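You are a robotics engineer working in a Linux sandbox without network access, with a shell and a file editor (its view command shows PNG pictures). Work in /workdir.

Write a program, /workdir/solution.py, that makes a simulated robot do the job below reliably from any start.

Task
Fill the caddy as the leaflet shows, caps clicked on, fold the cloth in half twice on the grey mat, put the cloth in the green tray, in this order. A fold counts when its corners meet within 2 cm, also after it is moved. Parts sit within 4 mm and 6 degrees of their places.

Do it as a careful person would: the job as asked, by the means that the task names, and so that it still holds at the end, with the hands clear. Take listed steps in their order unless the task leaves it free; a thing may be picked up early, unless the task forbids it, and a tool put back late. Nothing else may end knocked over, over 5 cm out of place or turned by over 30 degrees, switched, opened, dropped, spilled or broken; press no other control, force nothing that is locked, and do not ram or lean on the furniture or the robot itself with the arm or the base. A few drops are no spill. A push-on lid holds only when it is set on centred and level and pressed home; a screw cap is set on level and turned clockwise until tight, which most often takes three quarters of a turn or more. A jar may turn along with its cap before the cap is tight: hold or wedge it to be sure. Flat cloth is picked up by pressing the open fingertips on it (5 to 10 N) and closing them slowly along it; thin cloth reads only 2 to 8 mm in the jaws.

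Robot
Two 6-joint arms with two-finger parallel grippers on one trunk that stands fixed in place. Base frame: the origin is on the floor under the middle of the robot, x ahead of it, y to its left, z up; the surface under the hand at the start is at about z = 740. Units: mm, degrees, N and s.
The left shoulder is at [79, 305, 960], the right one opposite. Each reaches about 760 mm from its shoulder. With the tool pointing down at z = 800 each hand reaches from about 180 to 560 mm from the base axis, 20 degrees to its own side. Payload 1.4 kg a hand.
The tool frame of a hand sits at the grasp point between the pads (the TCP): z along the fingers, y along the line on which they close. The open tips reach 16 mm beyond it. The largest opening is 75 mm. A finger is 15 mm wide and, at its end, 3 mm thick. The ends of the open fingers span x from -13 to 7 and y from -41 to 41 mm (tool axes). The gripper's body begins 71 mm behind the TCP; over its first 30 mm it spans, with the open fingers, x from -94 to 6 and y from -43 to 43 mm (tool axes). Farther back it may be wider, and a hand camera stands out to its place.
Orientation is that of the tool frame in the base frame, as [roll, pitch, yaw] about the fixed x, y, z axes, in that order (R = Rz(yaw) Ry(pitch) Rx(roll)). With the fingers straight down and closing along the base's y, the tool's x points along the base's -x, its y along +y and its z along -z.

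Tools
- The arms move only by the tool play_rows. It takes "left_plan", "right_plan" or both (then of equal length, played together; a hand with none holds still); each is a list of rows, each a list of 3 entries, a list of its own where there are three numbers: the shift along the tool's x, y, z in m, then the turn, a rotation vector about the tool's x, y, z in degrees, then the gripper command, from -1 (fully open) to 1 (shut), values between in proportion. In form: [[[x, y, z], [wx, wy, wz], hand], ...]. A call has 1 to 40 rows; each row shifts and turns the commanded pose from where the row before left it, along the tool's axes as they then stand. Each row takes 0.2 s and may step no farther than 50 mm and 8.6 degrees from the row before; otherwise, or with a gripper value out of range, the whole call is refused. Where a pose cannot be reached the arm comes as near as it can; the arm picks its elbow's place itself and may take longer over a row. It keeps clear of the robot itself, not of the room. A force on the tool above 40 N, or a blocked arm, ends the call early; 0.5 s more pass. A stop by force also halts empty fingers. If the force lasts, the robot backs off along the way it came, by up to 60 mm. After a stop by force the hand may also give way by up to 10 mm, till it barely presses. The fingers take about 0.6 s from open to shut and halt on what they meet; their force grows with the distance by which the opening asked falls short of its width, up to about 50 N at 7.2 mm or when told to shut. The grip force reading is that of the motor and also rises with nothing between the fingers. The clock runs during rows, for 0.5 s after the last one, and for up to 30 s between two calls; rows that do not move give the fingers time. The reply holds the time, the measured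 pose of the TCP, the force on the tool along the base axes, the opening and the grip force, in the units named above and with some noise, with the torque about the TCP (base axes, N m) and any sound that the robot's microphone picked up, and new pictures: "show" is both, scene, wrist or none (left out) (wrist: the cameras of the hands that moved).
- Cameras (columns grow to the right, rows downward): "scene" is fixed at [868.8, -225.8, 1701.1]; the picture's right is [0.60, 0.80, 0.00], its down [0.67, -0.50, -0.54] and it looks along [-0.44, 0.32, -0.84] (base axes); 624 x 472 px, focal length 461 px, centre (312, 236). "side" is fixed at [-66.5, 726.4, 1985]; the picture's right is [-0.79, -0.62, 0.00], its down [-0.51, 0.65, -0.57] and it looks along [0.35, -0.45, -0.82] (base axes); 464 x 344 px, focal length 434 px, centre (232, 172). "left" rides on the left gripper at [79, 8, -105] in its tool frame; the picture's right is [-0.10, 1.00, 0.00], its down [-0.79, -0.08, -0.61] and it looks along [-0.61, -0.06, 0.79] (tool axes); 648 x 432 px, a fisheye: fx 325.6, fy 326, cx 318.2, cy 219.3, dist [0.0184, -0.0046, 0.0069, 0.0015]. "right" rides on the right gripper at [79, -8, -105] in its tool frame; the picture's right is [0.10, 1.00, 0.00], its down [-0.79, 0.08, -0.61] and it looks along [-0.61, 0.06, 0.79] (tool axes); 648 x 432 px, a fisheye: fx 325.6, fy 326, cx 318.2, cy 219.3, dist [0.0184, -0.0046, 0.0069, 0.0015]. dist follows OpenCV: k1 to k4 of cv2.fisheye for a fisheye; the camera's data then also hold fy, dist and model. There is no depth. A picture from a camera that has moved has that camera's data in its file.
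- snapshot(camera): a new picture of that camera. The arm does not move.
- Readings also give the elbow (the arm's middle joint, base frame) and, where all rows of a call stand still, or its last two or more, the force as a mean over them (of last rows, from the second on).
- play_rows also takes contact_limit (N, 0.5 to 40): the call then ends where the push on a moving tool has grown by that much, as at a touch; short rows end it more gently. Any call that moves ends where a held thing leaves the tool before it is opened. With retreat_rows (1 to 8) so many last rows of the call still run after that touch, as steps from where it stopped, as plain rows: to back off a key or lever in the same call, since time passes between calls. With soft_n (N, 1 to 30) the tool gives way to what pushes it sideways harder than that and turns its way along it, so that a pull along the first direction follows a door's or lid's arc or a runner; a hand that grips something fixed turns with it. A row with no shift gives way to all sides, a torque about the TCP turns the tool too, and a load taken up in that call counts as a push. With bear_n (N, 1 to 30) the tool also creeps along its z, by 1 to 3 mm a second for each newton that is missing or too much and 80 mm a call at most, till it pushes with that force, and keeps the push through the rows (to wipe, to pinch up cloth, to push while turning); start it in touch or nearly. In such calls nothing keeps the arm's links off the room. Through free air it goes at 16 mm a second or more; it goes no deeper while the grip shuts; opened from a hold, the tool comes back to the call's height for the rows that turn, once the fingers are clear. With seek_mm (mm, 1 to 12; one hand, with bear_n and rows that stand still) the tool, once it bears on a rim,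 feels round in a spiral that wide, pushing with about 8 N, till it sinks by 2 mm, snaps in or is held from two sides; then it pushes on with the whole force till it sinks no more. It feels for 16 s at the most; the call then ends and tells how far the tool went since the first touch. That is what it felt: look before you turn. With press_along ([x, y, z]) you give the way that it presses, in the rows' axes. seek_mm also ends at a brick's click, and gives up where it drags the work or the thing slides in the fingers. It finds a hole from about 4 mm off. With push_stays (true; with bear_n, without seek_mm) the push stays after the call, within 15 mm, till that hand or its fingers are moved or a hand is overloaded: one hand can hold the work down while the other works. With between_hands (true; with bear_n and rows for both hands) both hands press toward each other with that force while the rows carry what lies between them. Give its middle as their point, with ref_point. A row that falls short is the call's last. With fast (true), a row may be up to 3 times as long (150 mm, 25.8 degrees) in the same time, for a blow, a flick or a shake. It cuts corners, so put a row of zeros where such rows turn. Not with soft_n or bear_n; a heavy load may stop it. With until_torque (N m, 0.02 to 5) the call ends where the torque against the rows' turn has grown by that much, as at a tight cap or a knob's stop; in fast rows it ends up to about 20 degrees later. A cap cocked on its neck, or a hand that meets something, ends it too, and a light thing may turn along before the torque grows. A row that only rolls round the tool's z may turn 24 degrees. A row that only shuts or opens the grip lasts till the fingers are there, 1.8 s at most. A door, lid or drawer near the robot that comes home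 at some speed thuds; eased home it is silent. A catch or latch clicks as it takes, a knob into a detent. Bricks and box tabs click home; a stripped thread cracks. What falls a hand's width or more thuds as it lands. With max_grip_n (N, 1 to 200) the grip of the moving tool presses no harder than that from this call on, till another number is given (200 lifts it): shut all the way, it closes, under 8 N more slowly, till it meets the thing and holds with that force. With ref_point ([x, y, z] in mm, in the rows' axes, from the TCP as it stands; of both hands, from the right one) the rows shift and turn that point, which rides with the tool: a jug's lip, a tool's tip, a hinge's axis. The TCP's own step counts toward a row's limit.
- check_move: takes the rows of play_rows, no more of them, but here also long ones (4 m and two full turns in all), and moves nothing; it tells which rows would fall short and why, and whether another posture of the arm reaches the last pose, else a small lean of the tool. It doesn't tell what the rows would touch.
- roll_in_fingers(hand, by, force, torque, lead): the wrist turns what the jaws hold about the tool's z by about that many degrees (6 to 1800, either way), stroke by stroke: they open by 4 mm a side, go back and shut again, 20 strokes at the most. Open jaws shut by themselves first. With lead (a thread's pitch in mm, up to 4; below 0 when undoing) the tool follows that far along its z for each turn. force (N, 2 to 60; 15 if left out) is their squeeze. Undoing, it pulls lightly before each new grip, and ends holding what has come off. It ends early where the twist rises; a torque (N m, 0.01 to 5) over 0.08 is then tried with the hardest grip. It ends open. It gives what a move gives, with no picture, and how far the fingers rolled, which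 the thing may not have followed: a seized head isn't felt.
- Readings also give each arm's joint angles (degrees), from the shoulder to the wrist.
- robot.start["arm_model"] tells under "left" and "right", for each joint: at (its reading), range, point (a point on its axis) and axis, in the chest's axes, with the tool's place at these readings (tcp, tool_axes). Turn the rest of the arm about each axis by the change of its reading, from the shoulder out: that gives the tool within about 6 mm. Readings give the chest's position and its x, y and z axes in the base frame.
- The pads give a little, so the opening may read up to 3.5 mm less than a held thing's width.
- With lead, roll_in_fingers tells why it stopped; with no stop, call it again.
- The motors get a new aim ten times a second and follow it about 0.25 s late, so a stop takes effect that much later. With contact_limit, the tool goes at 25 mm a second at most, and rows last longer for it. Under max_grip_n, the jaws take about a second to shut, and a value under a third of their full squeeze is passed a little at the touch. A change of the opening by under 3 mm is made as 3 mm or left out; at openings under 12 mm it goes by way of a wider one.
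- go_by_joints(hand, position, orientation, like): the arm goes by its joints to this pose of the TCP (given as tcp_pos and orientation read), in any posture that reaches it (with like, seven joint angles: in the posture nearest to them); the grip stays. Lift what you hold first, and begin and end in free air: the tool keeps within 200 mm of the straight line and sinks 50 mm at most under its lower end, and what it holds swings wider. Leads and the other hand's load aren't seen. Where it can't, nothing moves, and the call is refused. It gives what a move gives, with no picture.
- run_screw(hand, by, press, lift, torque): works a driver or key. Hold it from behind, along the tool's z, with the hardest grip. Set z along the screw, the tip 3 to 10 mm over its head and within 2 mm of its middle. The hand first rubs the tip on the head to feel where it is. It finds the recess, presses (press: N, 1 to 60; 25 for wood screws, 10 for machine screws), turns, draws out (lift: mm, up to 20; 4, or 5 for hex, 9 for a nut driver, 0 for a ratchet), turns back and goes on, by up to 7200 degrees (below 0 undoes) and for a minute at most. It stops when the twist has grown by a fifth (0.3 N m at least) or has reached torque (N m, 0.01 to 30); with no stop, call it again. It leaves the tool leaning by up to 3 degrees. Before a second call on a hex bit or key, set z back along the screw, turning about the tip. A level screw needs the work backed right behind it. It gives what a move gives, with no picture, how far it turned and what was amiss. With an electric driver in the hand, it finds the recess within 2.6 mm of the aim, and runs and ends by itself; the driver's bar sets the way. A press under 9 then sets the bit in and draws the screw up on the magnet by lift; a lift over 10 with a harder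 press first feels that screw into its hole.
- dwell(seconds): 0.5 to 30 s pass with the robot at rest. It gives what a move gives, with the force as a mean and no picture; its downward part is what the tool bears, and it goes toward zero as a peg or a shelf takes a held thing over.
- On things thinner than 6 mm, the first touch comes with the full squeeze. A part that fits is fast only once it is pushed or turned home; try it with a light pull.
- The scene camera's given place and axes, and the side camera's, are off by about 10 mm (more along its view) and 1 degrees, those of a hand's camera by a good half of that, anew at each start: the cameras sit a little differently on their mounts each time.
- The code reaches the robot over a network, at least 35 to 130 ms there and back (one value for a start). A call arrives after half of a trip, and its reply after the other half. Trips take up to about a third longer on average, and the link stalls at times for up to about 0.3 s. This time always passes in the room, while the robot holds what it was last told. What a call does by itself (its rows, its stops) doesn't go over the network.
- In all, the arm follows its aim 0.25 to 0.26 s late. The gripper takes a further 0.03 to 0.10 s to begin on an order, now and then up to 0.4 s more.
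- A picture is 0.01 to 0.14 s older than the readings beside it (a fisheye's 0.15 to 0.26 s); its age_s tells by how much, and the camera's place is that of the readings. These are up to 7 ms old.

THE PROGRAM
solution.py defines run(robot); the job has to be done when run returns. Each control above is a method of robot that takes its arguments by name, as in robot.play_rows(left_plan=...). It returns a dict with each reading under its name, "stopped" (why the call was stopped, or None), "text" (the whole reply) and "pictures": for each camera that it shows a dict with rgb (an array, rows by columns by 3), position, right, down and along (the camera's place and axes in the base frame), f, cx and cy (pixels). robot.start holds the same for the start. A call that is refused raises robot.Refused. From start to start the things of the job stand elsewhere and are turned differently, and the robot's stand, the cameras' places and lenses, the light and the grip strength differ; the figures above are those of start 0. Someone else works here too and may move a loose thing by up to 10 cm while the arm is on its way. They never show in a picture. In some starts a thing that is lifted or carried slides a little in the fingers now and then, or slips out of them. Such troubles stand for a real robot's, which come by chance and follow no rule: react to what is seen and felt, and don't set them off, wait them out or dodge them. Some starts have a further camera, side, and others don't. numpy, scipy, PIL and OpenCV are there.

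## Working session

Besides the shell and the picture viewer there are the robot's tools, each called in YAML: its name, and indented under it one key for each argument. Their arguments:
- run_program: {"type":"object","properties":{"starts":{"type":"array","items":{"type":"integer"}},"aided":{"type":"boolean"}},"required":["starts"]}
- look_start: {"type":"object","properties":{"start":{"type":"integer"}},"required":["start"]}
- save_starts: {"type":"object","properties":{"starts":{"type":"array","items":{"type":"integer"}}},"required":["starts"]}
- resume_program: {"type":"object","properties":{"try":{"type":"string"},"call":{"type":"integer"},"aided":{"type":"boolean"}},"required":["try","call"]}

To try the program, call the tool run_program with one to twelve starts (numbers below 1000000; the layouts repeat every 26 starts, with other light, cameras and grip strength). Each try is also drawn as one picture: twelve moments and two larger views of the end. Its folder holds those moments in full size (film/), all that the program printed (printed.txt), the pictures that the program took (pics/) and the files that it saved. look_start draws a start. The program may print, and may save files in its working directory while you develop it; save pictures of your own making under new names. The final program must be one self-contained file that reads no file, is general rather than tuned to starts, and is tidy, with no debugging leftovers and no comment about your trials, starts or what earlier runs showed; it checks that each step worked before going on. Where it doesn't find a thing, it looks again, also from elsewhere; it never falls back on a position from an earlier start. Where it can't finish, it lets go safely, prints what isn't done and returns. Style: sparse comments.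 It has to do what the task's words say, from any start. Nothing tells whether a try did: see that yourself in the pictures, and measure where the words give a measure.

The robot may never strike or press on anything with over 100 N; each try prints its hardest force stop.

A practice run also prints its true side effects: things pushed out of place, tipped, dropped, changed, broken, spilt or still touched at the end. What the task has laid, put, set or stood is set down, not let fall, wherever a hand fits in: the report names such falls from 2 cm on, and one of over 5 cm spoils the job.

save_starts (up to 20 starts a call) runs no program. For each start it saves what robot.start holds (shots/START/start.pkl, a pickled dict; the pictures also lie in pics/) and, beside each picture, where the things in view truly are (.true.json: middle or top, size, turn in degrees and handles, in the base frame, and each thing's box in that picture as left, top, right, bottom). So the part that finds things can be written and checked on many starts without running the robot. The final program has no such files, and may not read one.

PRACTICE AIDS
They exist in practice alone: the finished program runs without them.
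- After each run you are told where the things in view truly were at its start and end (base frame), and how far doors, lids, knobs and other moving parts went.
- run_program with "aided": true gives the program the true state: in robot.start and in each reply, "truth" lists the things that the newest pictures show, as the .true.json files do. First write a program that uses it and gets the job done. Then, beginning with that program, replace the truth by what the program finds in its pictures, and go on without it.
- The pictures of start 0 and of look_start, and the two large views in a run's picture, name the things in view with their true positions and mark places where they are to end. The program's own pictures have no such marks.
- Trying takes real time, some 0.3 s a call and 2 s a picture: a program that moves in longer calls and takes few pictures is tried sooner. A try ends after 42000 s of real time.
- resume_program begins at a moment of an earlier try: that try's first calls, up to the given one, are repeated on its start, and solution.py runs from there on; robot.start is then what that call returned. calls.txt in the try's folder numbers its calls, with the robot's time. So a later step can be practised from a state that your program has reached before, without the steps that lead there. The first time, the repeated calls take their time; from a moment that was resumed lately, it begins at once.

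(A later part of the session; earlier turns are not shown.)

```bash
cd /workdir; python3 -c "
import pickle
L=pickle.load(open('runs/005_start16/log.pkl','rb'))
from mont import *
I=[i for i,r in enumerate(L) if 'left' in r['pictures']];J=[i for i,r in enumerate(L) if 'right' in r['pictures']]
print(I,J)
mont([L[i]['pictures']['left']['rgb'][...,::-1].copy() for i in I[8:20]],3,'tmp/a.png',1,I[8:20])
mont([L[i]['pictures']['right']['rgb'][...,::-1].copy() for i in J[1:]]+[L[i]['pictures']['left']['rgb'][...,::-1].copy() for i in I[-4:]],3,'tmp/b.png',1,J[1:]+I[-4:])
"
```

```text
[0, 2, 3, 4, 5, 6, 7, 8, 10, 13, 16, 19, 22, 25, 28, 30, 33, 36, 39, 43, 45, 47, 49] [0, 42, 44, 46, 48, 50]
```

View /workdir/tmp/a.png

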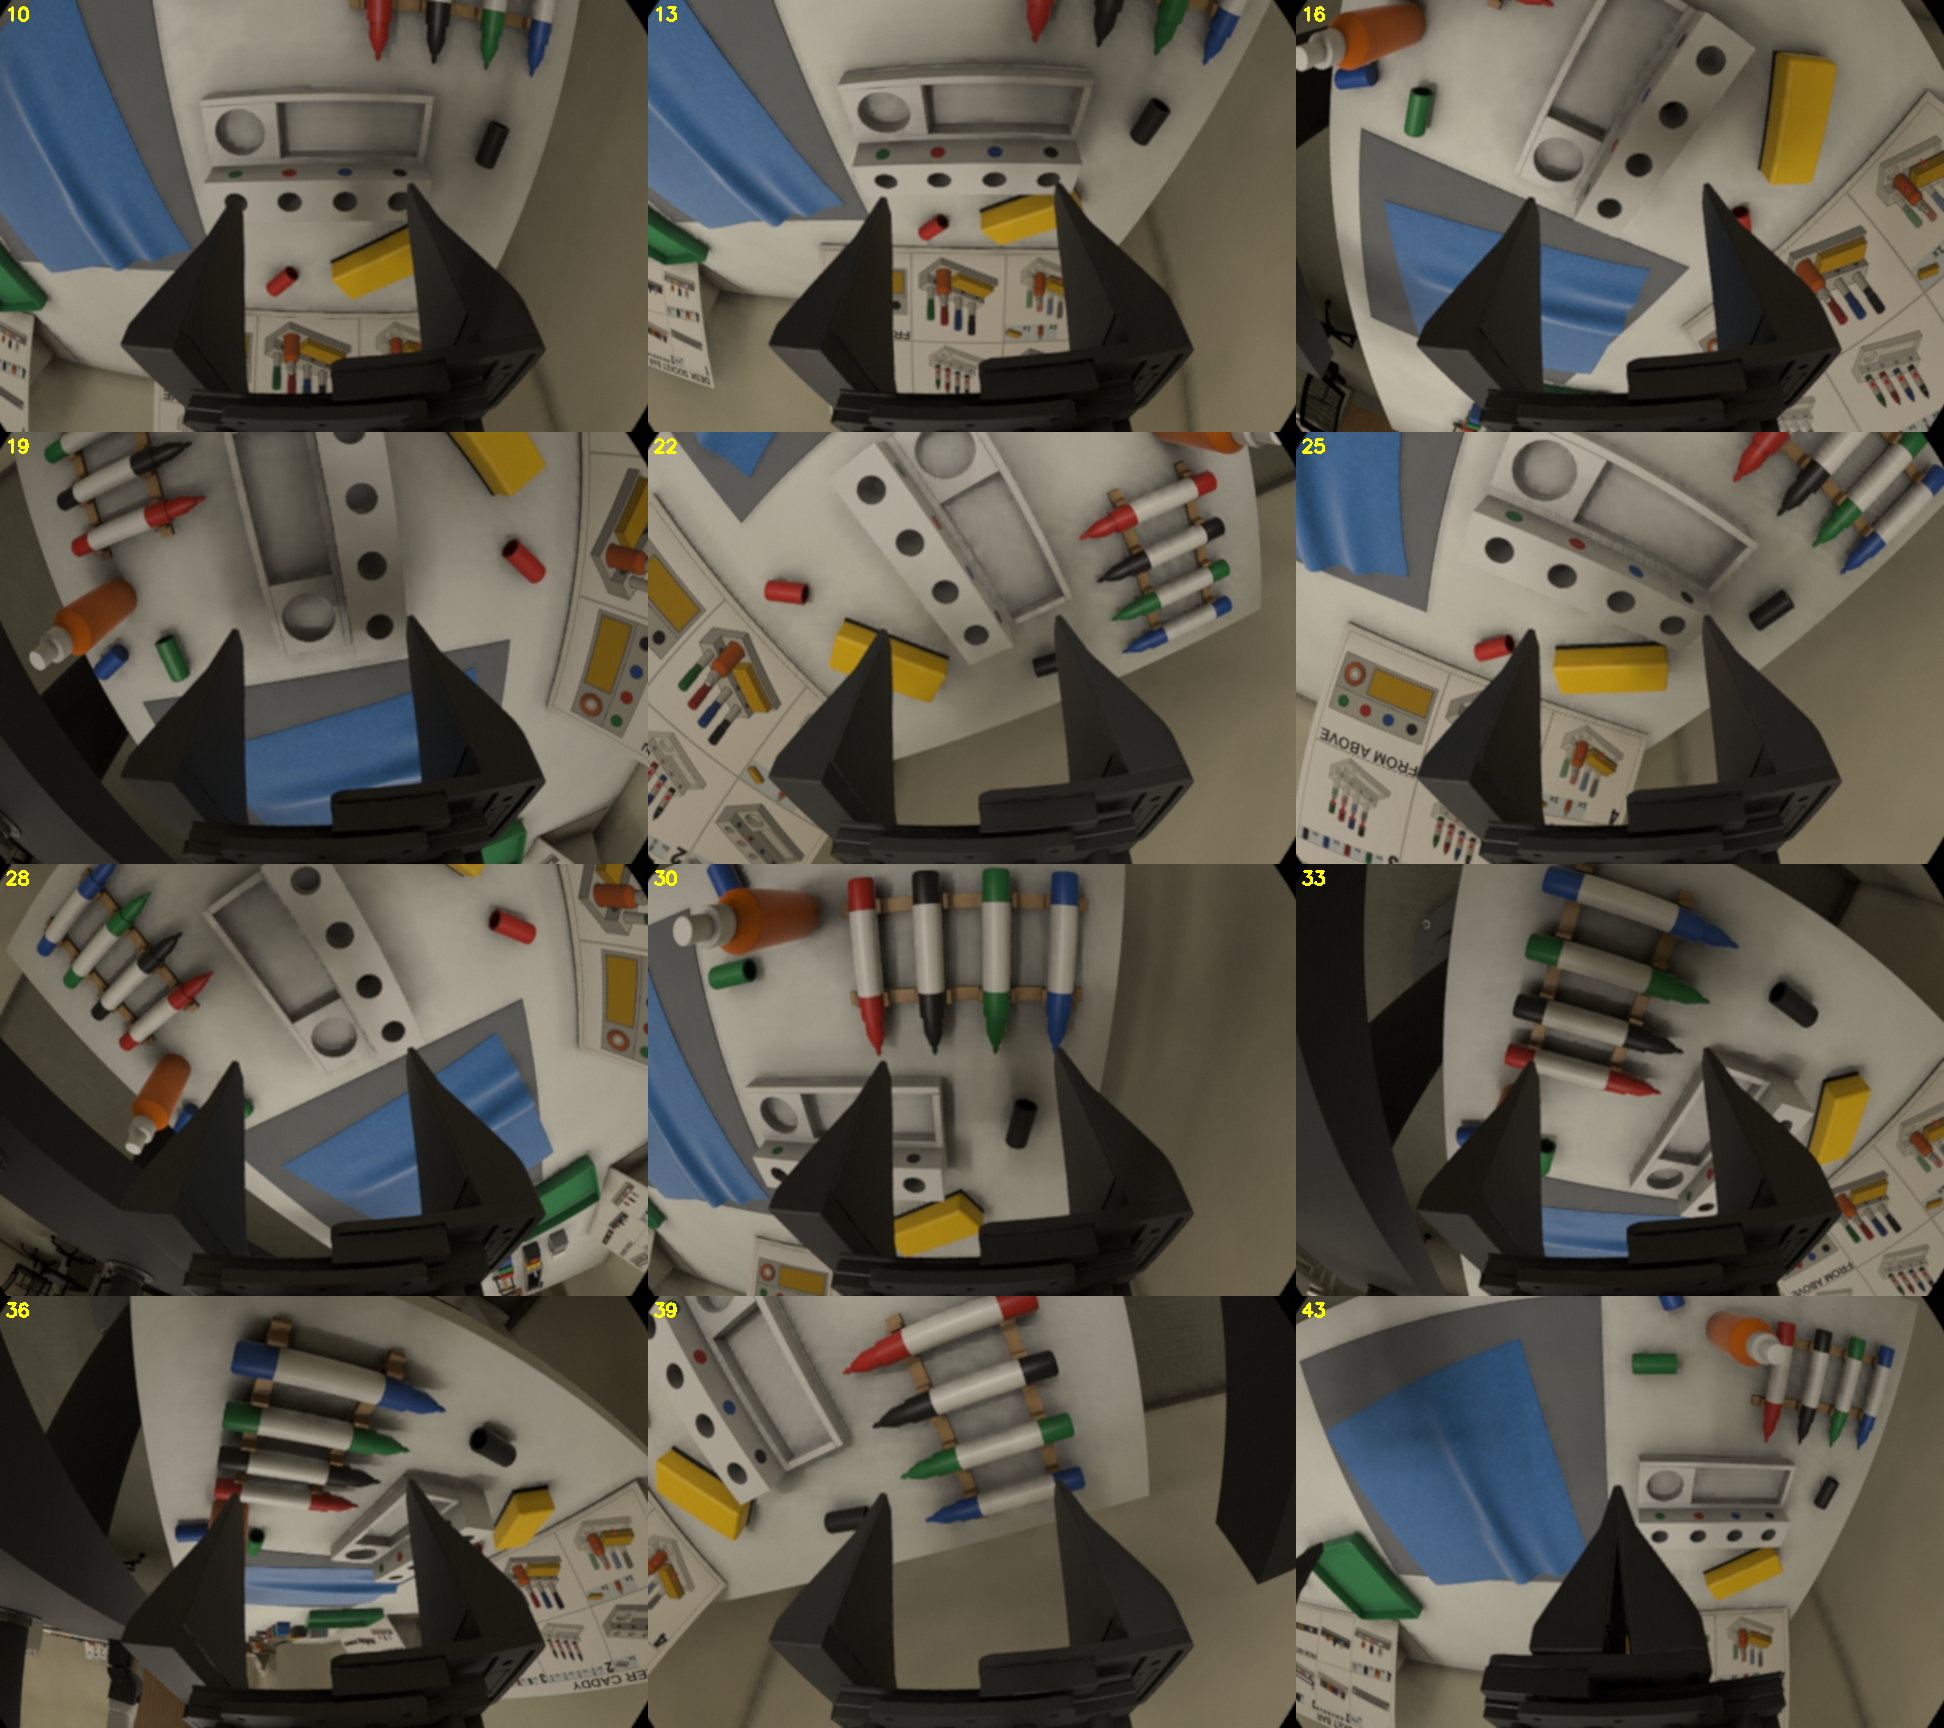

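View /workdir/tmp/b.png

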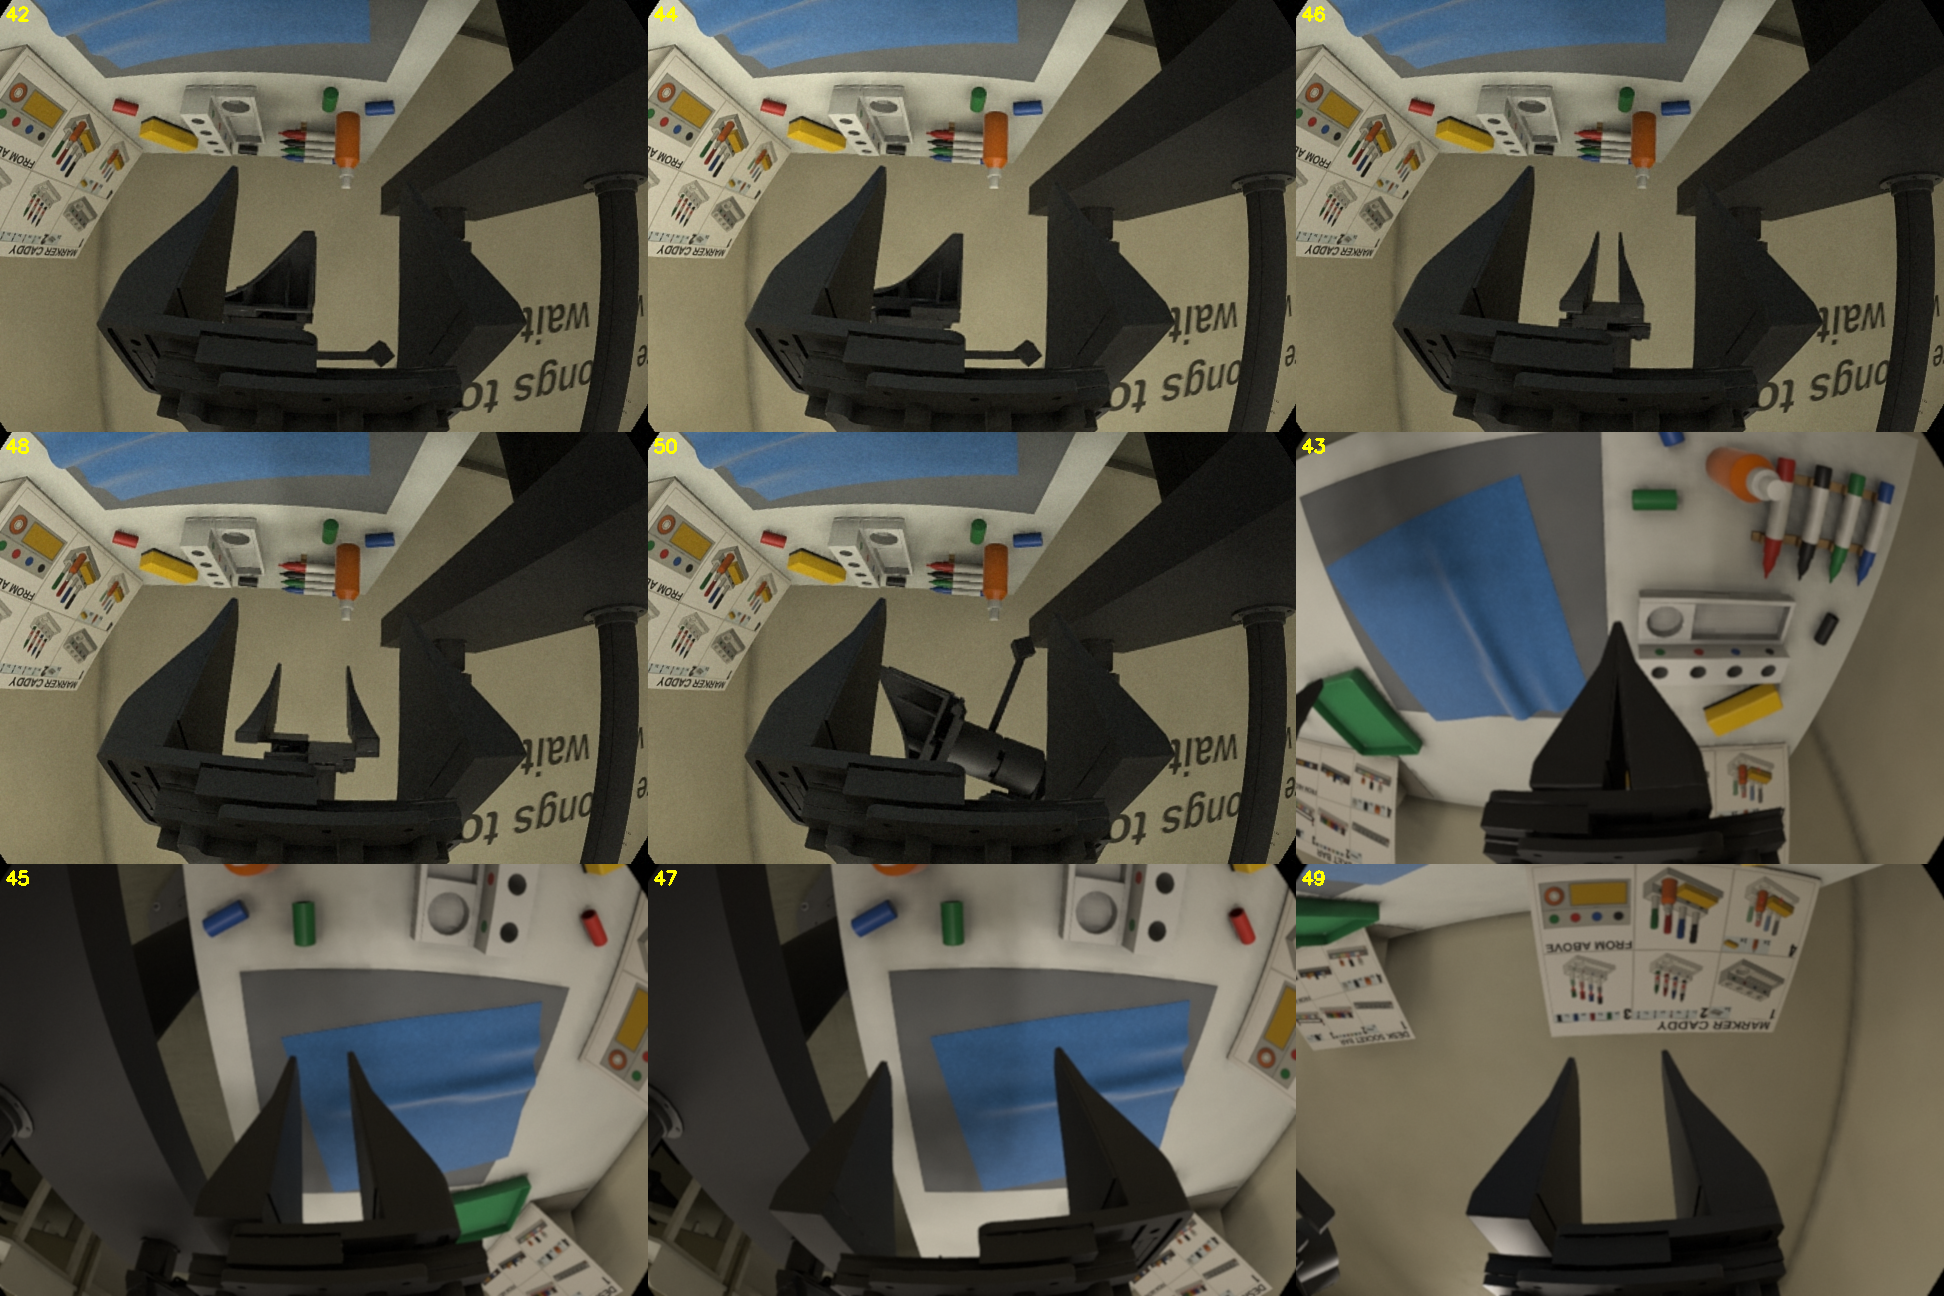

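```bash
cd /workdir; cat > cal5.py <<'E'
from sfm import *
from fit2 import torques
FLEX=np.array([0,.035,.065,.13,.35,0]);KK=K0+[0,-.46,.53,.88]
L=pickle.load(open('runs/005_start16/log.pkl','rb'))
Qall=np.array([(inverse('left',*pose_of(r,'left'))+joints_of(r,'left'))/2 for r in L])
D=np.zeros(len(L))
for i in range(1,len(L)):
    d=Qall[i,0]-Qall[i-1,0];D[i]=np.sign(d) if abs(d)>.3 else D[i-1]
I=[i for i,r in enumerate(L) if 'left' in r['pictures'] and 'clock' in r]
LL=[L[i] for i in I]
img,uv,lab,sz,cams=tracks(LL);N=len(I);Q=Qall[I];T=torques('left',Q)
pre=T*FLEX+.11*np.tanh(T/.05);pre[:,0]=-.11*D[I]
def model(x):
    p,R=forward('left',Q+pre+x[:6]+x[16:].reshape(N,6))
    return p+R@(MOUNT['left'][0]+x[6:9]),R@turn(x[9:12])@MOUNT['left'][1],KK+x[12:16]
sig=np.r_[[.01,2,2,2,2,2],[6]*3,[1]*3,[.1]*4,np.full(N*6,.05)]
x,X,C,e=ba(model,0*sig,sig,img,uv,lab,sz,scales=(30,15,8,4,2,1,.7))
print(x[:16],np.sqrt(np.diag(C))[:16],np.bincount(img[e<1]),sep='\n')
c,R,K=model(x)
pickle.dump({i:(c[k],R[k],K,L[i]['pictures']['left']['rgb']) for k,i in enumerate(I)},open('tmp/v16.pkl','wb'))
E
python3 cal5.py
cat > ortho.py <<'E'
from sfm import *
from mont import mont
V=pickle.load(open('tmp/v16.pkl','rb'))
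def ortho(i,o,a,b,w,h,s=4,grid=10,gain=1.5):
    c,R,K,im=V[i]
    u,v=np.meshgrid((np.arange(w*s))/s,(np.arange(h*s))/s)
    P=np.array(o,float)+u[...,None]*np.array(a)+v[...,None]*np.array(b)
    uv=pix((P-c)@R,K).astype(np.float32)
    o=np.clip(cv2.remap(im[...,::-1].copy(),uv[...,0],uv[...,1],cv2.INTER_CUBIC)*gain,0,255).astype(np.uint8)
    o[::grid*s,::grid*s]=(0,0,255);o[1::grid*s,::grid*s]=(0,0,255);o[::grid*s,1::grid*s]=(0,0,255);o[1::grid*s,1::grid*s]=(0,0,255)
    return o
def tri(obs):
    M=np.zeros((3,3));b=np.zeros(3)
    for i,u in obs:
        c,R,K,_=V[i];d=R@ray(np.array(u,float),K);A=np.eye(3)-np.outer(d,d);M+=A;b+=A@c
    return np.linalg.solve(M,b)
if __name__=='__main__':
    print(tri([(10,(289,202)),(13,(939-648,180)),(16,(1639-1296,164)),(19,(371,565-432)),(22,(910-648,542-432)),(25,(1562-1296,576-432))]))
    print(tri([(10,(344,202)),(13,(994-648,180)),(16,(1673-1296,115)),(19,(361,498-432)),(22,(945-648,591-432)),(25,(1620-1296,601-432))]))
    print(tri([(10,(279,103)),(13,(925-648,86)),(22,(1006-648,471-432)),(25,(1608-1296,462-432))]))
    print(tri([(10,(289,173)),(13,(938-648,152)),(25,(1577-1296,543-432))]))
E
python3 ortho.py
```

```text
Traceback (most recent call last):
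  File "/workdir/cal5.py", line 5, in <module>
    Qall=np.array([(inverse('left',*pose_of(r,'left'))+joints_of(r,'left'))/2 for r in L])
                                    ~~~~~~~^^^^^^^^^^
  File "/workdir/src/a_kin.py", line 111, in pose_of
    R = Rotation.from_euler('xyz', reply[side + '_orientation'], degrees=True).as_matrix()
                                   ~~~~~^^^^^^^^^^^^^^^^^^^^^^^
KeyError: 'left_orientation'
Traceback (most recent call last):
  File "/workdir/ortho.py", line 3, in <module>
    V=pickle.load(open('tmp/v16.pkl','rb'))
                  ~~~~^^^^^^^^^^^^^^^^^^^^
FileNotFoundError: [Errno 2] No such file or directory: 'tmp/v16.pkl'
```

```bash
cd /workdir; sed -i "s#^L=pickle.load(open('runs/005_start16/log.pkl','rb'))#L=pickle.load(open('runs/005_start16/log.pkl','rb'))\nfor i in range(len(L)): L[i]={**L[i-1],**L[i]} if 'clock' not in L[i] else L[i]#" cal5.py; python3 cal5.py; python3 ortho.py
```

```text
0 median 7.789 inl 0.01
11 median 0.193 inl 0.919
[ 0.    0.67 -0.17 -0.74 -0.41 -3.68  1.81 -2.59  0.73  0.46 -0.26 -0.76  0.08 -0.01 -0.04 -0.03]
[0.01 0.09 0.11 0.09 0.04 0.85 0.22 1.86 0.31 0.03 0.03 0.85 0.07 0.09 0.1  0.1 ]
[172 137 140 182  68 109 110 227  92 200  83  22  65  93  30  14  97 120  46  73  60  50 236]
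[489.02 183.72 776.06]
[489.34 227.15 776.38]
[412.65 178.66 757.6 ]
[468.95 184.02 764.63]
```

```bash
cd /workdir; python3 -c "
from ortho import *
print(tri([(16,(1690-1296,267)),(19,(510,640-432)),(22,(742-648,522-432)),(25,(1427-1296,611-432)),(28,(522,999-864)),(45,(569,987-864))]), 'true 624 85 742')
print(tri([(16,(1361-1296,128)),(19,(143,702-432)),(45,(240,971-864))]), 'true 244 85 742')
print(tri([(10,(379,60)),(13,(1035-648,41)),(19,(206,498-432)),(22,(1079-648,538-432)),(30,(880-648,1054-864)),(39,(843-648,1373-1296)),(33,(1660-1296,1093-864))]),'true 387 255 755')
a=[ortho(i,[395,100,z],[0,1,0],[1,0,0],215,130,s=4) for i,z in ((10,776.2),(25,776.2),(10,757),(25,757),(16,757),(22,776.2))]
mont(a,2,'tmp/a.png')
"
```

```text
[621.08  81.57 727.46] true 624 85 742
[242.95  80.84 737.05] true 244 85 742
[384.24 251.41 747.58] true 387 255 755
```

View /workdir/tmp/a.png

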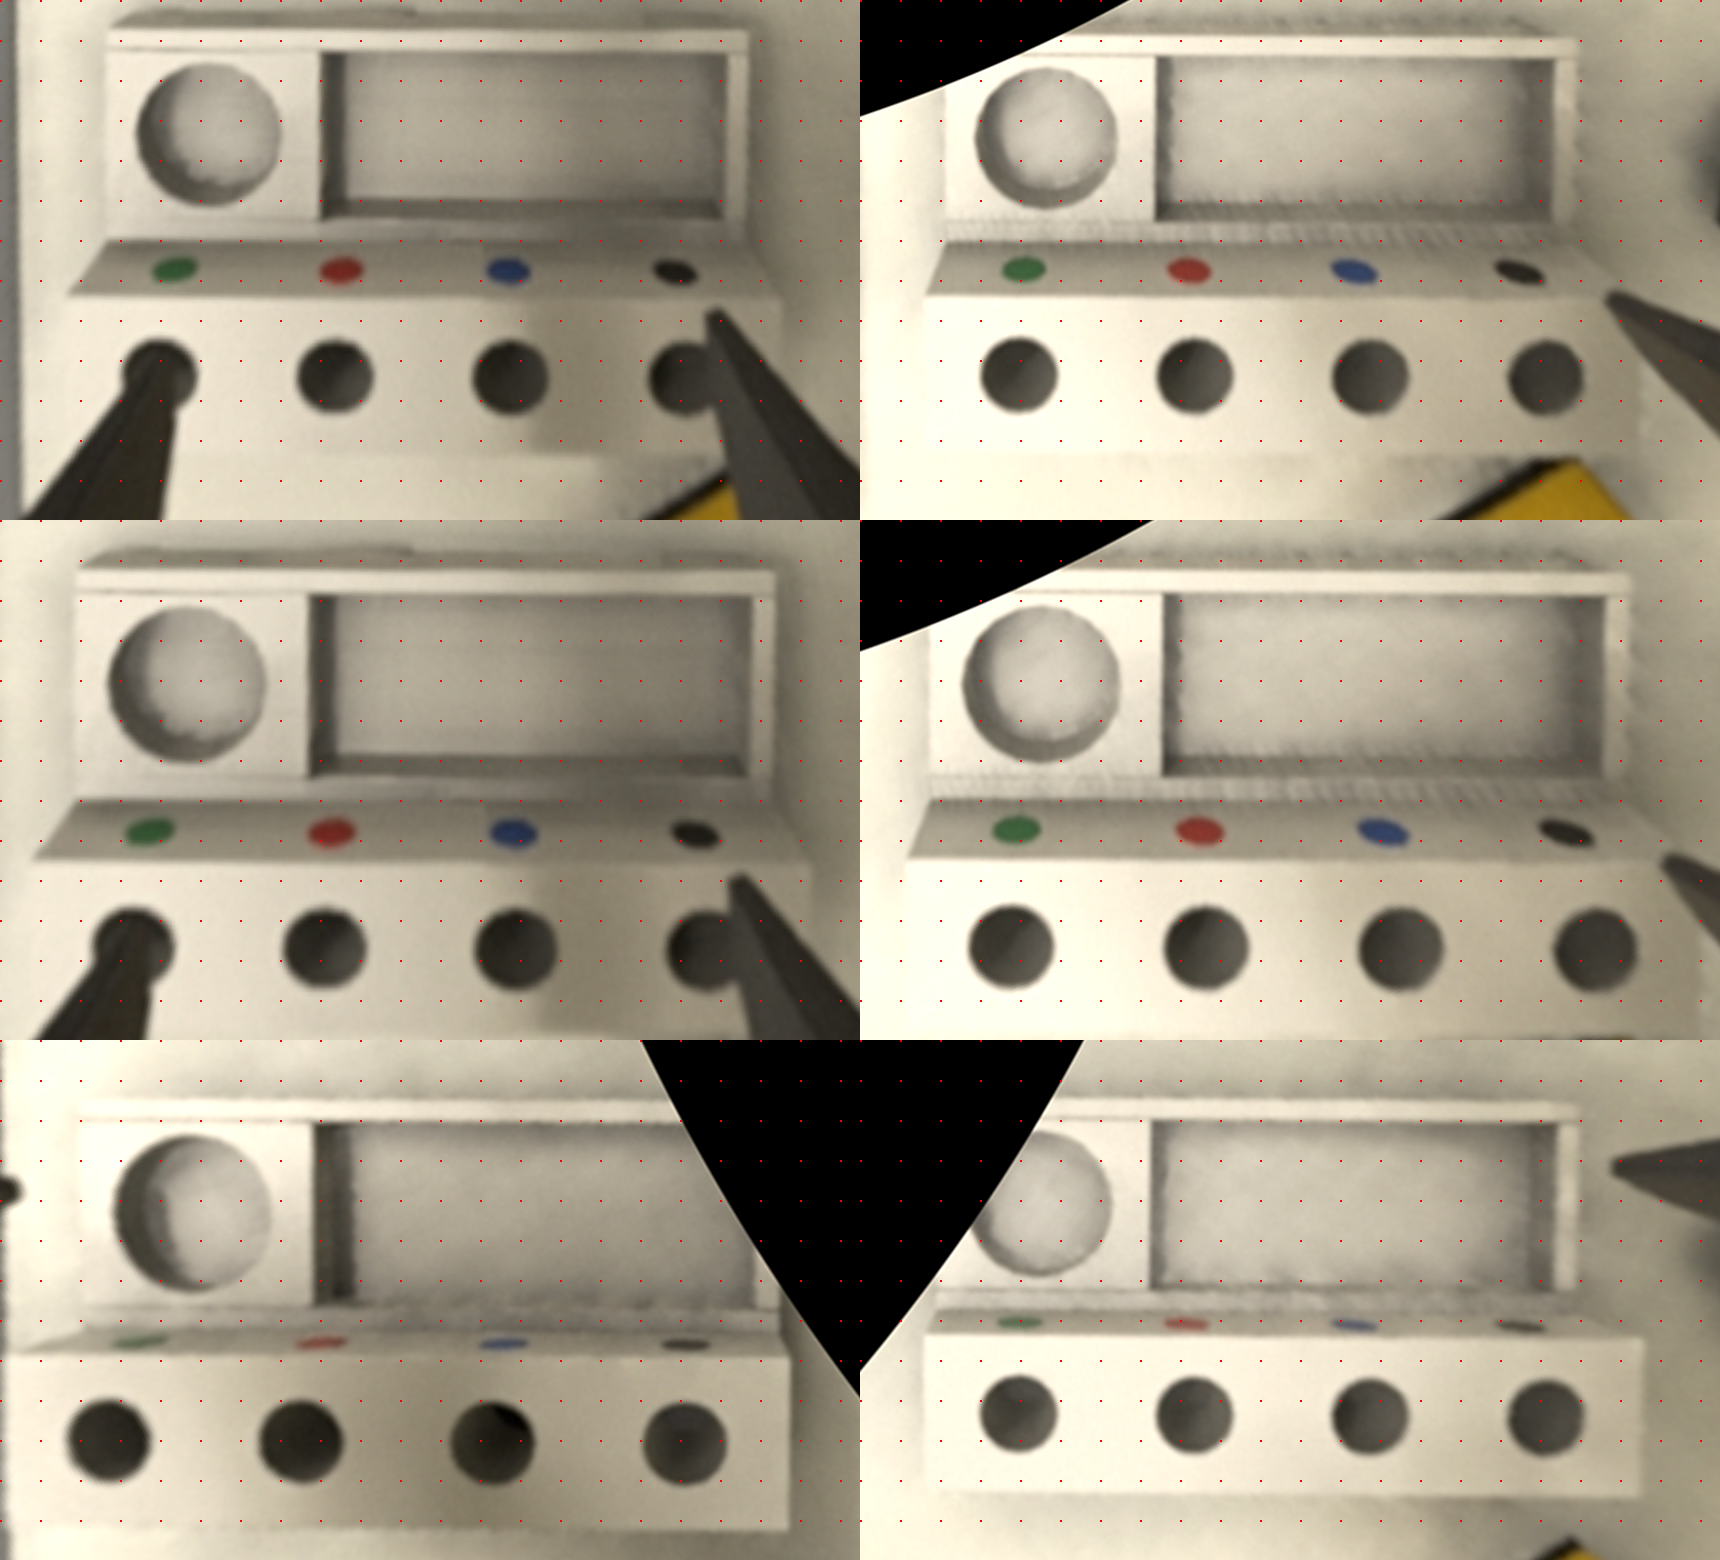

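```bash
cd /workdir
python3 -c "
from ortho import *
for x in (323,373,423,473):
  out=[]
  for y in (105,235,305,385,485,585):
    ok=[a for a in range(-30,50) if slack(inverse('left',np.array([x+0.,y,758]),aim(0,-a)))>1.5]
    out.append(max(ok))
  print(x,out)
tip=np.array([384.24,251.41,747.58]);ax=unit([1,0,-.025])
a=[]
def side(i,o,ax,w,h,s=6):
    c=V[i][0];n=unit(np.cross(ax,c-(o+ax*w/2)));return ortho(i,o-n*h/2,ax,n,w,h,s=s)
for i in (19,33,39,30): a.append(side(i,tip-135*ax,ax,140,30))
b=np.array([275,194,734.3]);up=unit([.025,0,1])
for i in (19,28): a.append(side(i,b-5*up,up,140,50))
mont(a,2,'tmp/a.png')
L=pickle.load(open('runs/005_start16/log.pkl','rb'))
im=[np.clip(cv2.resize(L[i]['pictures']['right']['rgb'][190:400,200:420,::-1],None,fx=3,fy=3,interpolation=cv2.INTER_CUBIC)*3.,0,255).astype(np.uint8) for i in (42,46,50)]
mont(im,3,'tmp/b.png')
"
```

```text
323 [41, 47, 47, 46, 42, 33]
373 [31, 37, 37, 36, 32, 22]
423 [21, 27, 28, 26, 21, 10]
473 [9, 17, 18, 16, 10, -2]
```

View /workdir/tmp/a.png

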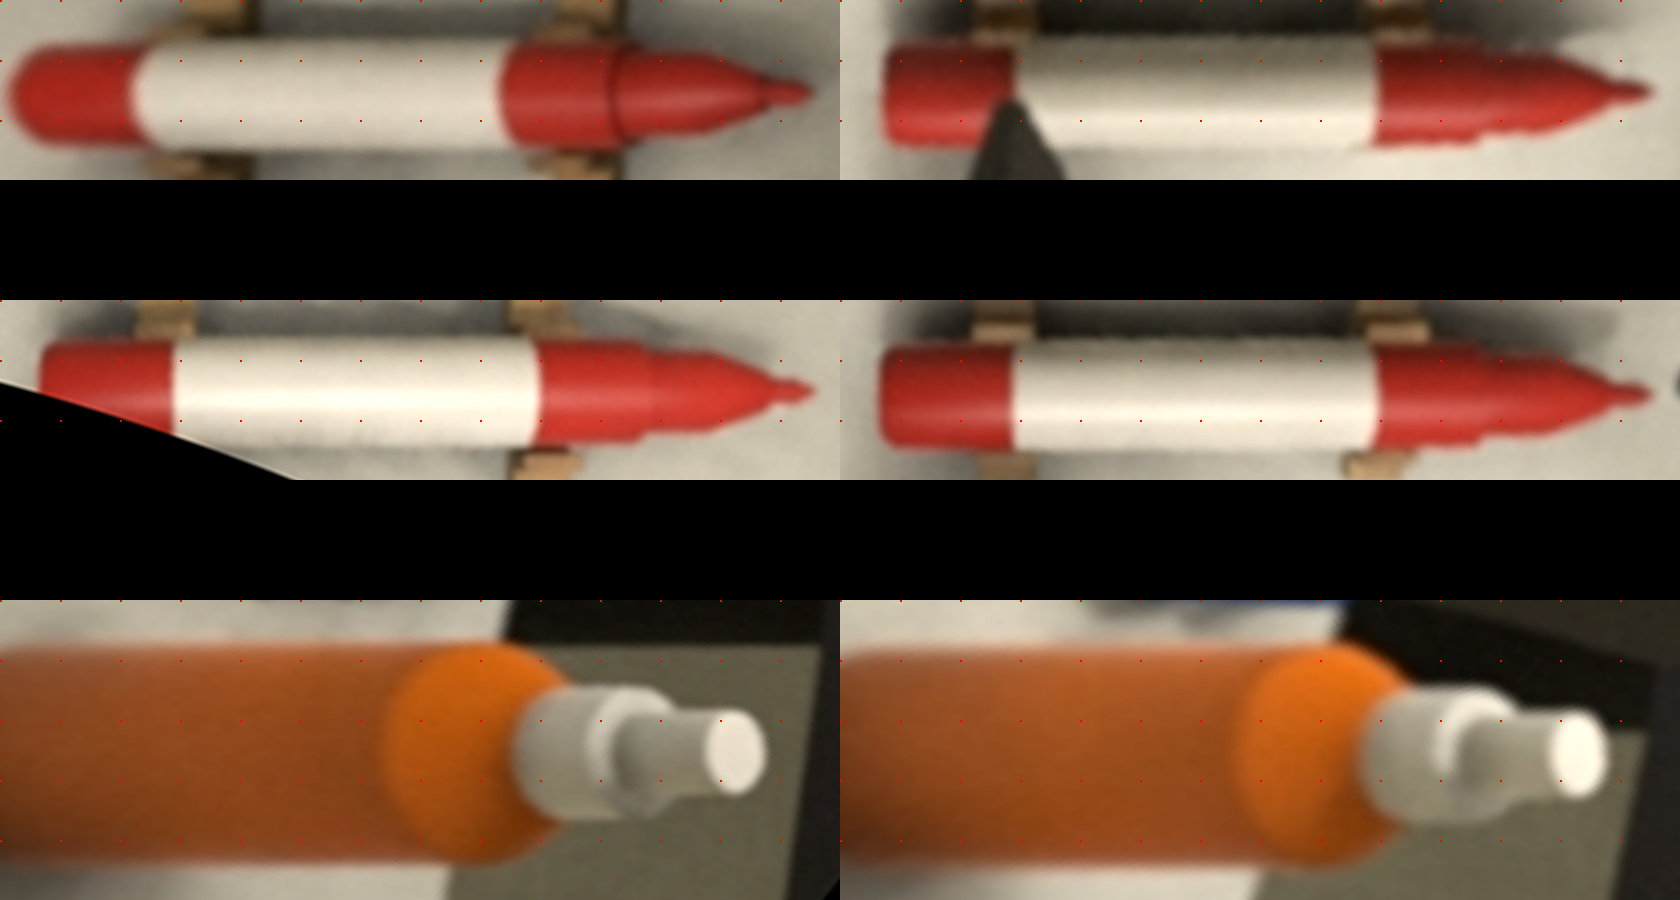

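View /workdir/tmp/b.png

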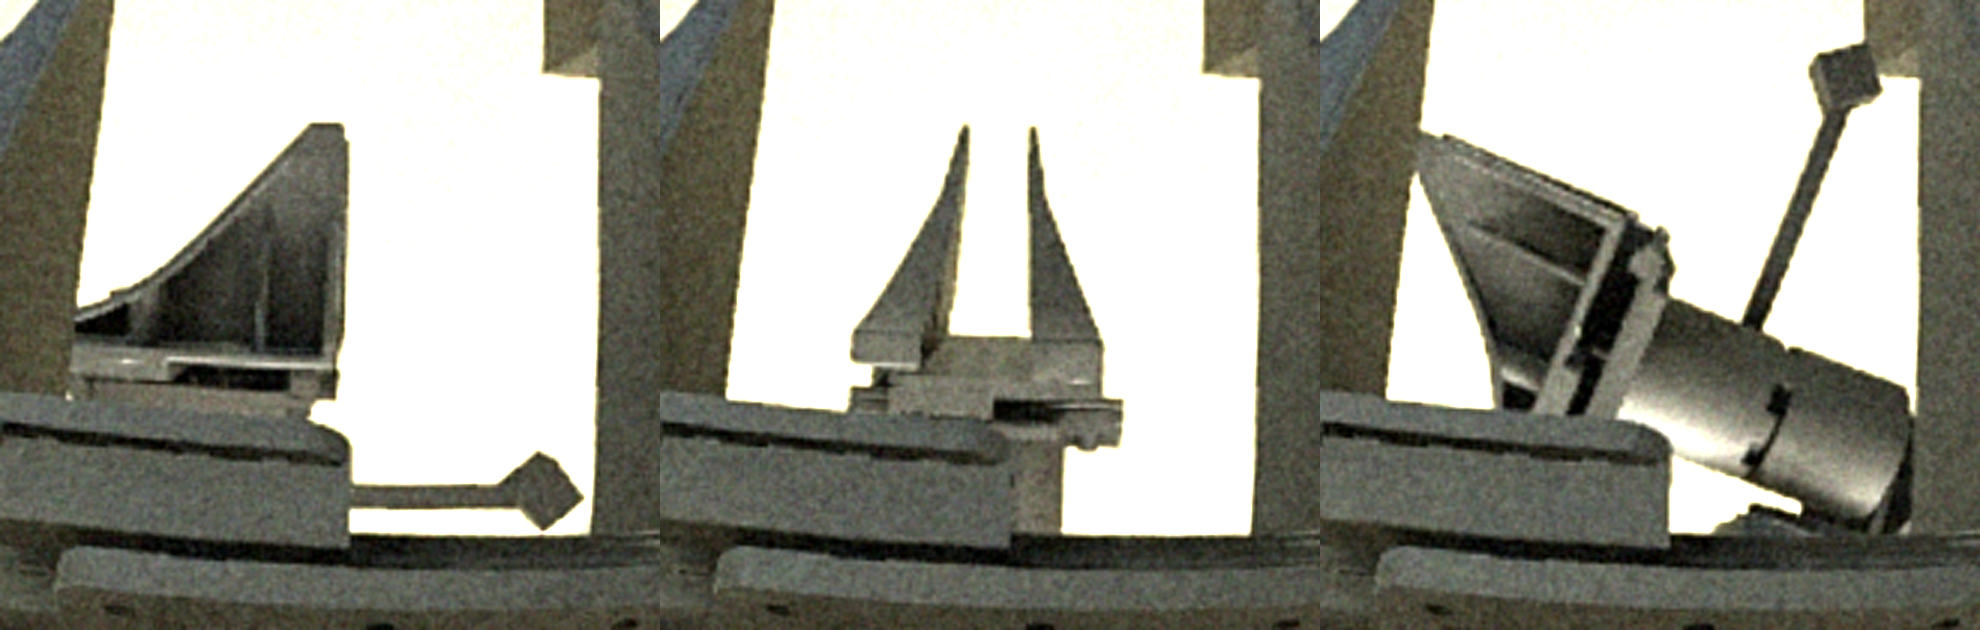

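```bash
cd /workdir
python3 -c "
from sfm import *
from camlib import truth
def minth(p,zs,h='left'):
    az0=bearing(p-SHOULDER[h])
    for th in range(-30,100,3):
        if all(slack(inverse(h,np.r_[p[:2],z],aim(az0,th)))>1.5 for z in zs): return th
    return 999
for s in range(26):
    T=truth(s);c=np.array(T['marker caddy']['centre']);Rz=rot(2,T['marker caddy']['yaw'])
    H=[c+Rz@[x,30,0] for x in (-66,-22,22,66)]
    ring=c+Rz@[62,-21,0];pock=c+Rz@[-28,-21,0]
    print(s,'holes',[minth(p,(812,865)) for p in H],'R',[minth(p,(812,865),'right') for p in H][::3],'ring',minth(ring,(810,850)),'pock',minth(pock,(775,815)),'er',minth(np.array(T['board eraser']['centre']),(770,800)),'bot',minth(np.array(T['board spray bottle']['centre']),(810,850)),'caps',[minth(np.array(T[k+' marker cap']['centre']),(758,790)) for k in ('red','black','green','blue')],'rel yaw',int(wrap(T['marker caddy']['yaw']-bearing(c-SHOULDER['left']))))
"
```

```text
0 holes [3, 9, 15, 21] R [75, 999] ring 27 pock 15 er 21 bot -30 caps [-18, -15, -30, -21] rel yaw 60
1 holes [69, 57, 45, 36] R [999, 45] ring 33 pock 51 er 30 bot 15 caps [48, 0, -30, -6] rel yaw -154
2 holes [24, 18, 15, 12] R [999, 999] ring 21 pock 27 er 3 bot -12 caps [-30, -27, -30, -30] rel yaw 115
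3 holes [24, 15, 6, -3] R [999, 48] ring -6 pock 12 er 36 bot 0 caps [-6, 6, -30, -30] rel yaw -165
4 holes [24, 18, 9, 3] R [999, 999] ring 15 pock 24 er 21 bot -24 caps [-15, -30, 3, -21] rel yaw 125
5 holes [12, 12, 15, 15] R [66, 39] ring 3 pock -3 er -6 bot -18 caps [-24, -27, -30, -30] rel yaw -82
6 holes [0, 0, 0, 0] R [60, 999] ring 12 pock 6 er -3 bot -18 caps [-27, -30, -30, -30] rel yaw 85
7 holes [9, 18, 27, 36] R [999, 999] ring 30 pock 9 er -6 bot -18 caps [15, -30, -21, -30] rel yaw -27
8 holes [6, 6, 6, 6] R [999, 999] ring -6 pock -9 er 30 bot -21 caps [-3, 18, -30, -24] rel yaw -95
9 holes [0, 6, 12, 15] R [69, 999] ring 24 pock 12 er 12 bot -30 caps [-30, -30, -30, -21] rel yaw 62
10 holes [30, 21, 9, 0] R [999, 54] ring -3 pock 18 er 3 bot -18 caps [-30, 30, -30, -30] rel yaw -173
11 holes [12, 12, 12, 12] R [999, 69] ring 0 pock -3 er 21 bot -21 caps [-30, 30, -30, -30] rel yaw -90
12 holes [0, 9, 18, 30] R [999, 999] ring 24 pock 3 er 15 bot -30 caps [-30, -30, 51, -24] rel yaw -12
13 holes [15, 12, 12, 12] R [999, 999] ring -3 pock -3 er 21 bot -30 caps [39, -30, 24, -27] rel yaw -95
14 holes [6, 6, 9, 9] R [999, 66] ring -3 pock -9 er 27 bot 6 caps [-27, -30, -21, -30] rel yaw -85
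15 holes [3, 9, 15, 21] R [48, 999] ring 27 pock 15 er 27 bot -3 caps [-30, -21, -30, -27] rel yaw 53
16 holes [-6, -6, -3, 0] R [63, 36] ring -12 pock -18 er 12 bot -30 caps [24, -18, -30, -30] rel yaw -77
17 holes [15, 12, 15, 15] R [999, 54] ring 3 pock -3 er 18 bot -30 caps [27, -30, -30, -24] rel yaw -88
18 holes [24, 33, 45, 54] R [999, 999] ring 54 pock 30 er 45 bot 0 caps [-30, -30, -3, -21] rel yaw 5
19 holes [0, 12, 21, 30] R [999, 999] ring 30 pock 9 er 48 bot -12 caps [3, -30, -30, -30] rel yaw 15
20 holes [-3, -3, 0, 0] R [999, 48] ring -9 pock -18 er -12 bot -27 caps [6, -30, 9, -27] rel yaw -78
21 holes [36, 27, 21, 15] R [999, 60] ring 6 pock 18 er 27 bot -27 caps [-15, -15, -27, -30] rel yaw -136
22 holes [24, 24, 27, 27] R [999, 60] ring 15 pock 9 er 15 bot -6 caps [33, -27, -6, -30] rel yaw -79
23 holes [12, 12, 15, 18] R [75, 45] ring 6 pock -3 er 24 bot -3 caps [42, -30, -15, -21] rel yaw -77
24 holes [3, 3, 3, 3] R [72, 39] ring -9 pock -12 er 3 bot 24 caps [-30, -30, -30, -30] rel yaw -91
25 holes [9, 9, 12, 12] R [999, 51] ring 0 pock -6 er 24 bot 27 caps [-12, -24, -30, 30] rel yaw -85
```

```bash
cd /workdir; cat > exp3.py <<'E'

import pickle
def run(robot):
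    st = robot.start
    h = 'left'
    cmd = list(pose_of(st, h))
    out = open('out.txt', 'w')
    def line(p, R, n=None, g=1, still=1, tag='', **kw):
        p0, R0 = cmd
        p = np.array(p, float)
        rv = turn_of(R0.T @ R)
        n = n or int(max(1, np.ceil(norm(p - p0) / 25), np.ceil(norm(rv) / 5)))
        rows = [[list((R0 @ turn(rv * i / n)).T @ (p - p0) / n / 1000), list(rv / n), g] for i in range(n)] + [[[0, 0, 0], [0, 0, 0], g]] * still
        r = robot.play_rows(left_plan=rows, **kw)
        cmd[:] = p, R
        pm, Rm = pose_of(r, h)
        print(tag, np.round(p, 1), 'e', np.round(pm - p, 1), np.round(inverse(h, pm, Rm) - inverse(h, p, R), 2), r['left_ft_force'], r.get('left_mean force'), r['stopped'], r['clock'], [l for l in r['text'].split('\n') if not l.startswith(('left_', 'right_', 'chest', 'clock', 'left joints'))], file=out)
        return r
    R = aim(0, 55)
    p = np.array([560., 300, 900])
    line([400, 300, 950], aim(0, 30)); line(p, R)
    for ax in range(3):
        for d in (1, 2, 3, 4, 6, 5, 4, 3, 2, 0):
            line(p + d * np.eye(3)[ax], R, still=0, tag='xyz'[ax])
    for k in range(3):
        line(p + [0, 0, 20], R, n=4, tag='up')
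        line(p, R, n=4, tag='down')
    R = aim(0, 0)
    line([400, 300, 950], aim(0, 30)); line([300, 330, 900], R); line([250, 330, 800], R); line([250, 330, 775], R)
    for z in range(771, 735, -4): line([250, 330, z], R, still=2, tag='press')
    line([250, 330, 775], R)
    r = line([250, 330, 735], R, contact_limit=4, tag='touch')
    cmd[:] = pose_of(r, h)
    line(cmd[0], cmd[1], tag='hold')
    line(cmd[0] + [0, 0, 20], cmd[1], tag='lift')
    r = line(cmd[0], cmd[1], still=10, bear_n=7, tag='bear')
    cmd[:] = pose_of(r, h)
    line(cmd[0], cmd[1], tag='hold')
    line(cmd[0] + [0, 0, 20], cmd[1], tag='lift')
E
cat src/a_kin.py exp3.py > solution.py
```

```text
(no output)
```

run_program:
  starts: [25]

```text
start 25: the program ran to its end; ended at 62 s after 58 calls; force stops 0; side effects: none; picture: runs/006_start25/film.png
truly, at the start (base frame, mm): marker caddy middle [531.0, 236.0, 763.0], turned -93.0 degrees; black marker middle [373.0, 347.0, 755.0], turned -90.0 degrees; blue marker middle [373.0, 435.0, 755.0], turned -90.0 degrees; red marker middle [373.0, 305.0, 755.0], turned -90.0 degrees; green marker middle [373.0, 391.0, 755.0], turned -90.0 degrees; board eraser middle [633.0, 394.0, 755.0], turned -176.0 degrees; board spray bottle middle [641.0, 237.0, 798.0], turned -132.0 degrees; black marker cap middle [423.0, 211.0, 750.0], turned -44.0 degrees; blue marker cap middle [662.0, 304.0, 750.0], turned 117.0 degrees; red marker cap middle [472.0, 390.0, 750.0], turned 93.0 degrees; green marker cap middle [269.0, 402.0, 750.0], turned 58.0 degrees; cloth middle [486.0, -24.0, 744.0], its own corners [[313.0, 106.0, 743.0], [355.0, -197.0, 743.0], [659.0, -149.0, 743.0], [619.0, 137.0, 743.0]], 99% lying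 open; grey mat top [484.0, -55.0, 742.0], turned -90.0 degrees; tray top [612.0, -365.0, 744.0], turned -86.0 degrees
truly, at the end (base frame, mm): marker caddy middle [531.0, 236.0, 763.0], turned -93.0 degrees; black marker middle [373.0, 347.0, 755.0], turned -90.0 degrees; blue marker middle [373.0, 435.0, 755.0], turned -90.0 degrees; red marker middle [373.0, 305.0, 755.0], turned -90.0 degrees; green marker middle [373.0, 391.0, 755.0], turned -90.0 degrees; board eraser middle [633.0, 394.0, 755.0], turned -176.0 degrees; board spray bottle middle [641.0, 237.0, 798.0], turned -132.0 degrees; black marker cap middle [423.0, 211.0, 750.0], turned -44.0 degrees; blue marker cap middle [662.0, 304.0, 750.0], turned 117.0 degrees; red marker cap middle [472.0, 390.0, 750.0], turned 93.0 degrees; green marker cap middle [269.0, 402.0, 750.0], turned 58.0 degrees; cloth middle [486.0, -24.0, 744.0], its own corners [[313.0, 106.0, 743.0], [355.0, -197.0, 743.0], [659.0, -149.0, 743.0], [619.0, 137.0, 743.0]], 99% lying open; grey mat top [484.0, -55.0, 742.0], turned -90.0 degrees; tray top [612.0, -365.0, 744.0], turned -86.0 degrees
```

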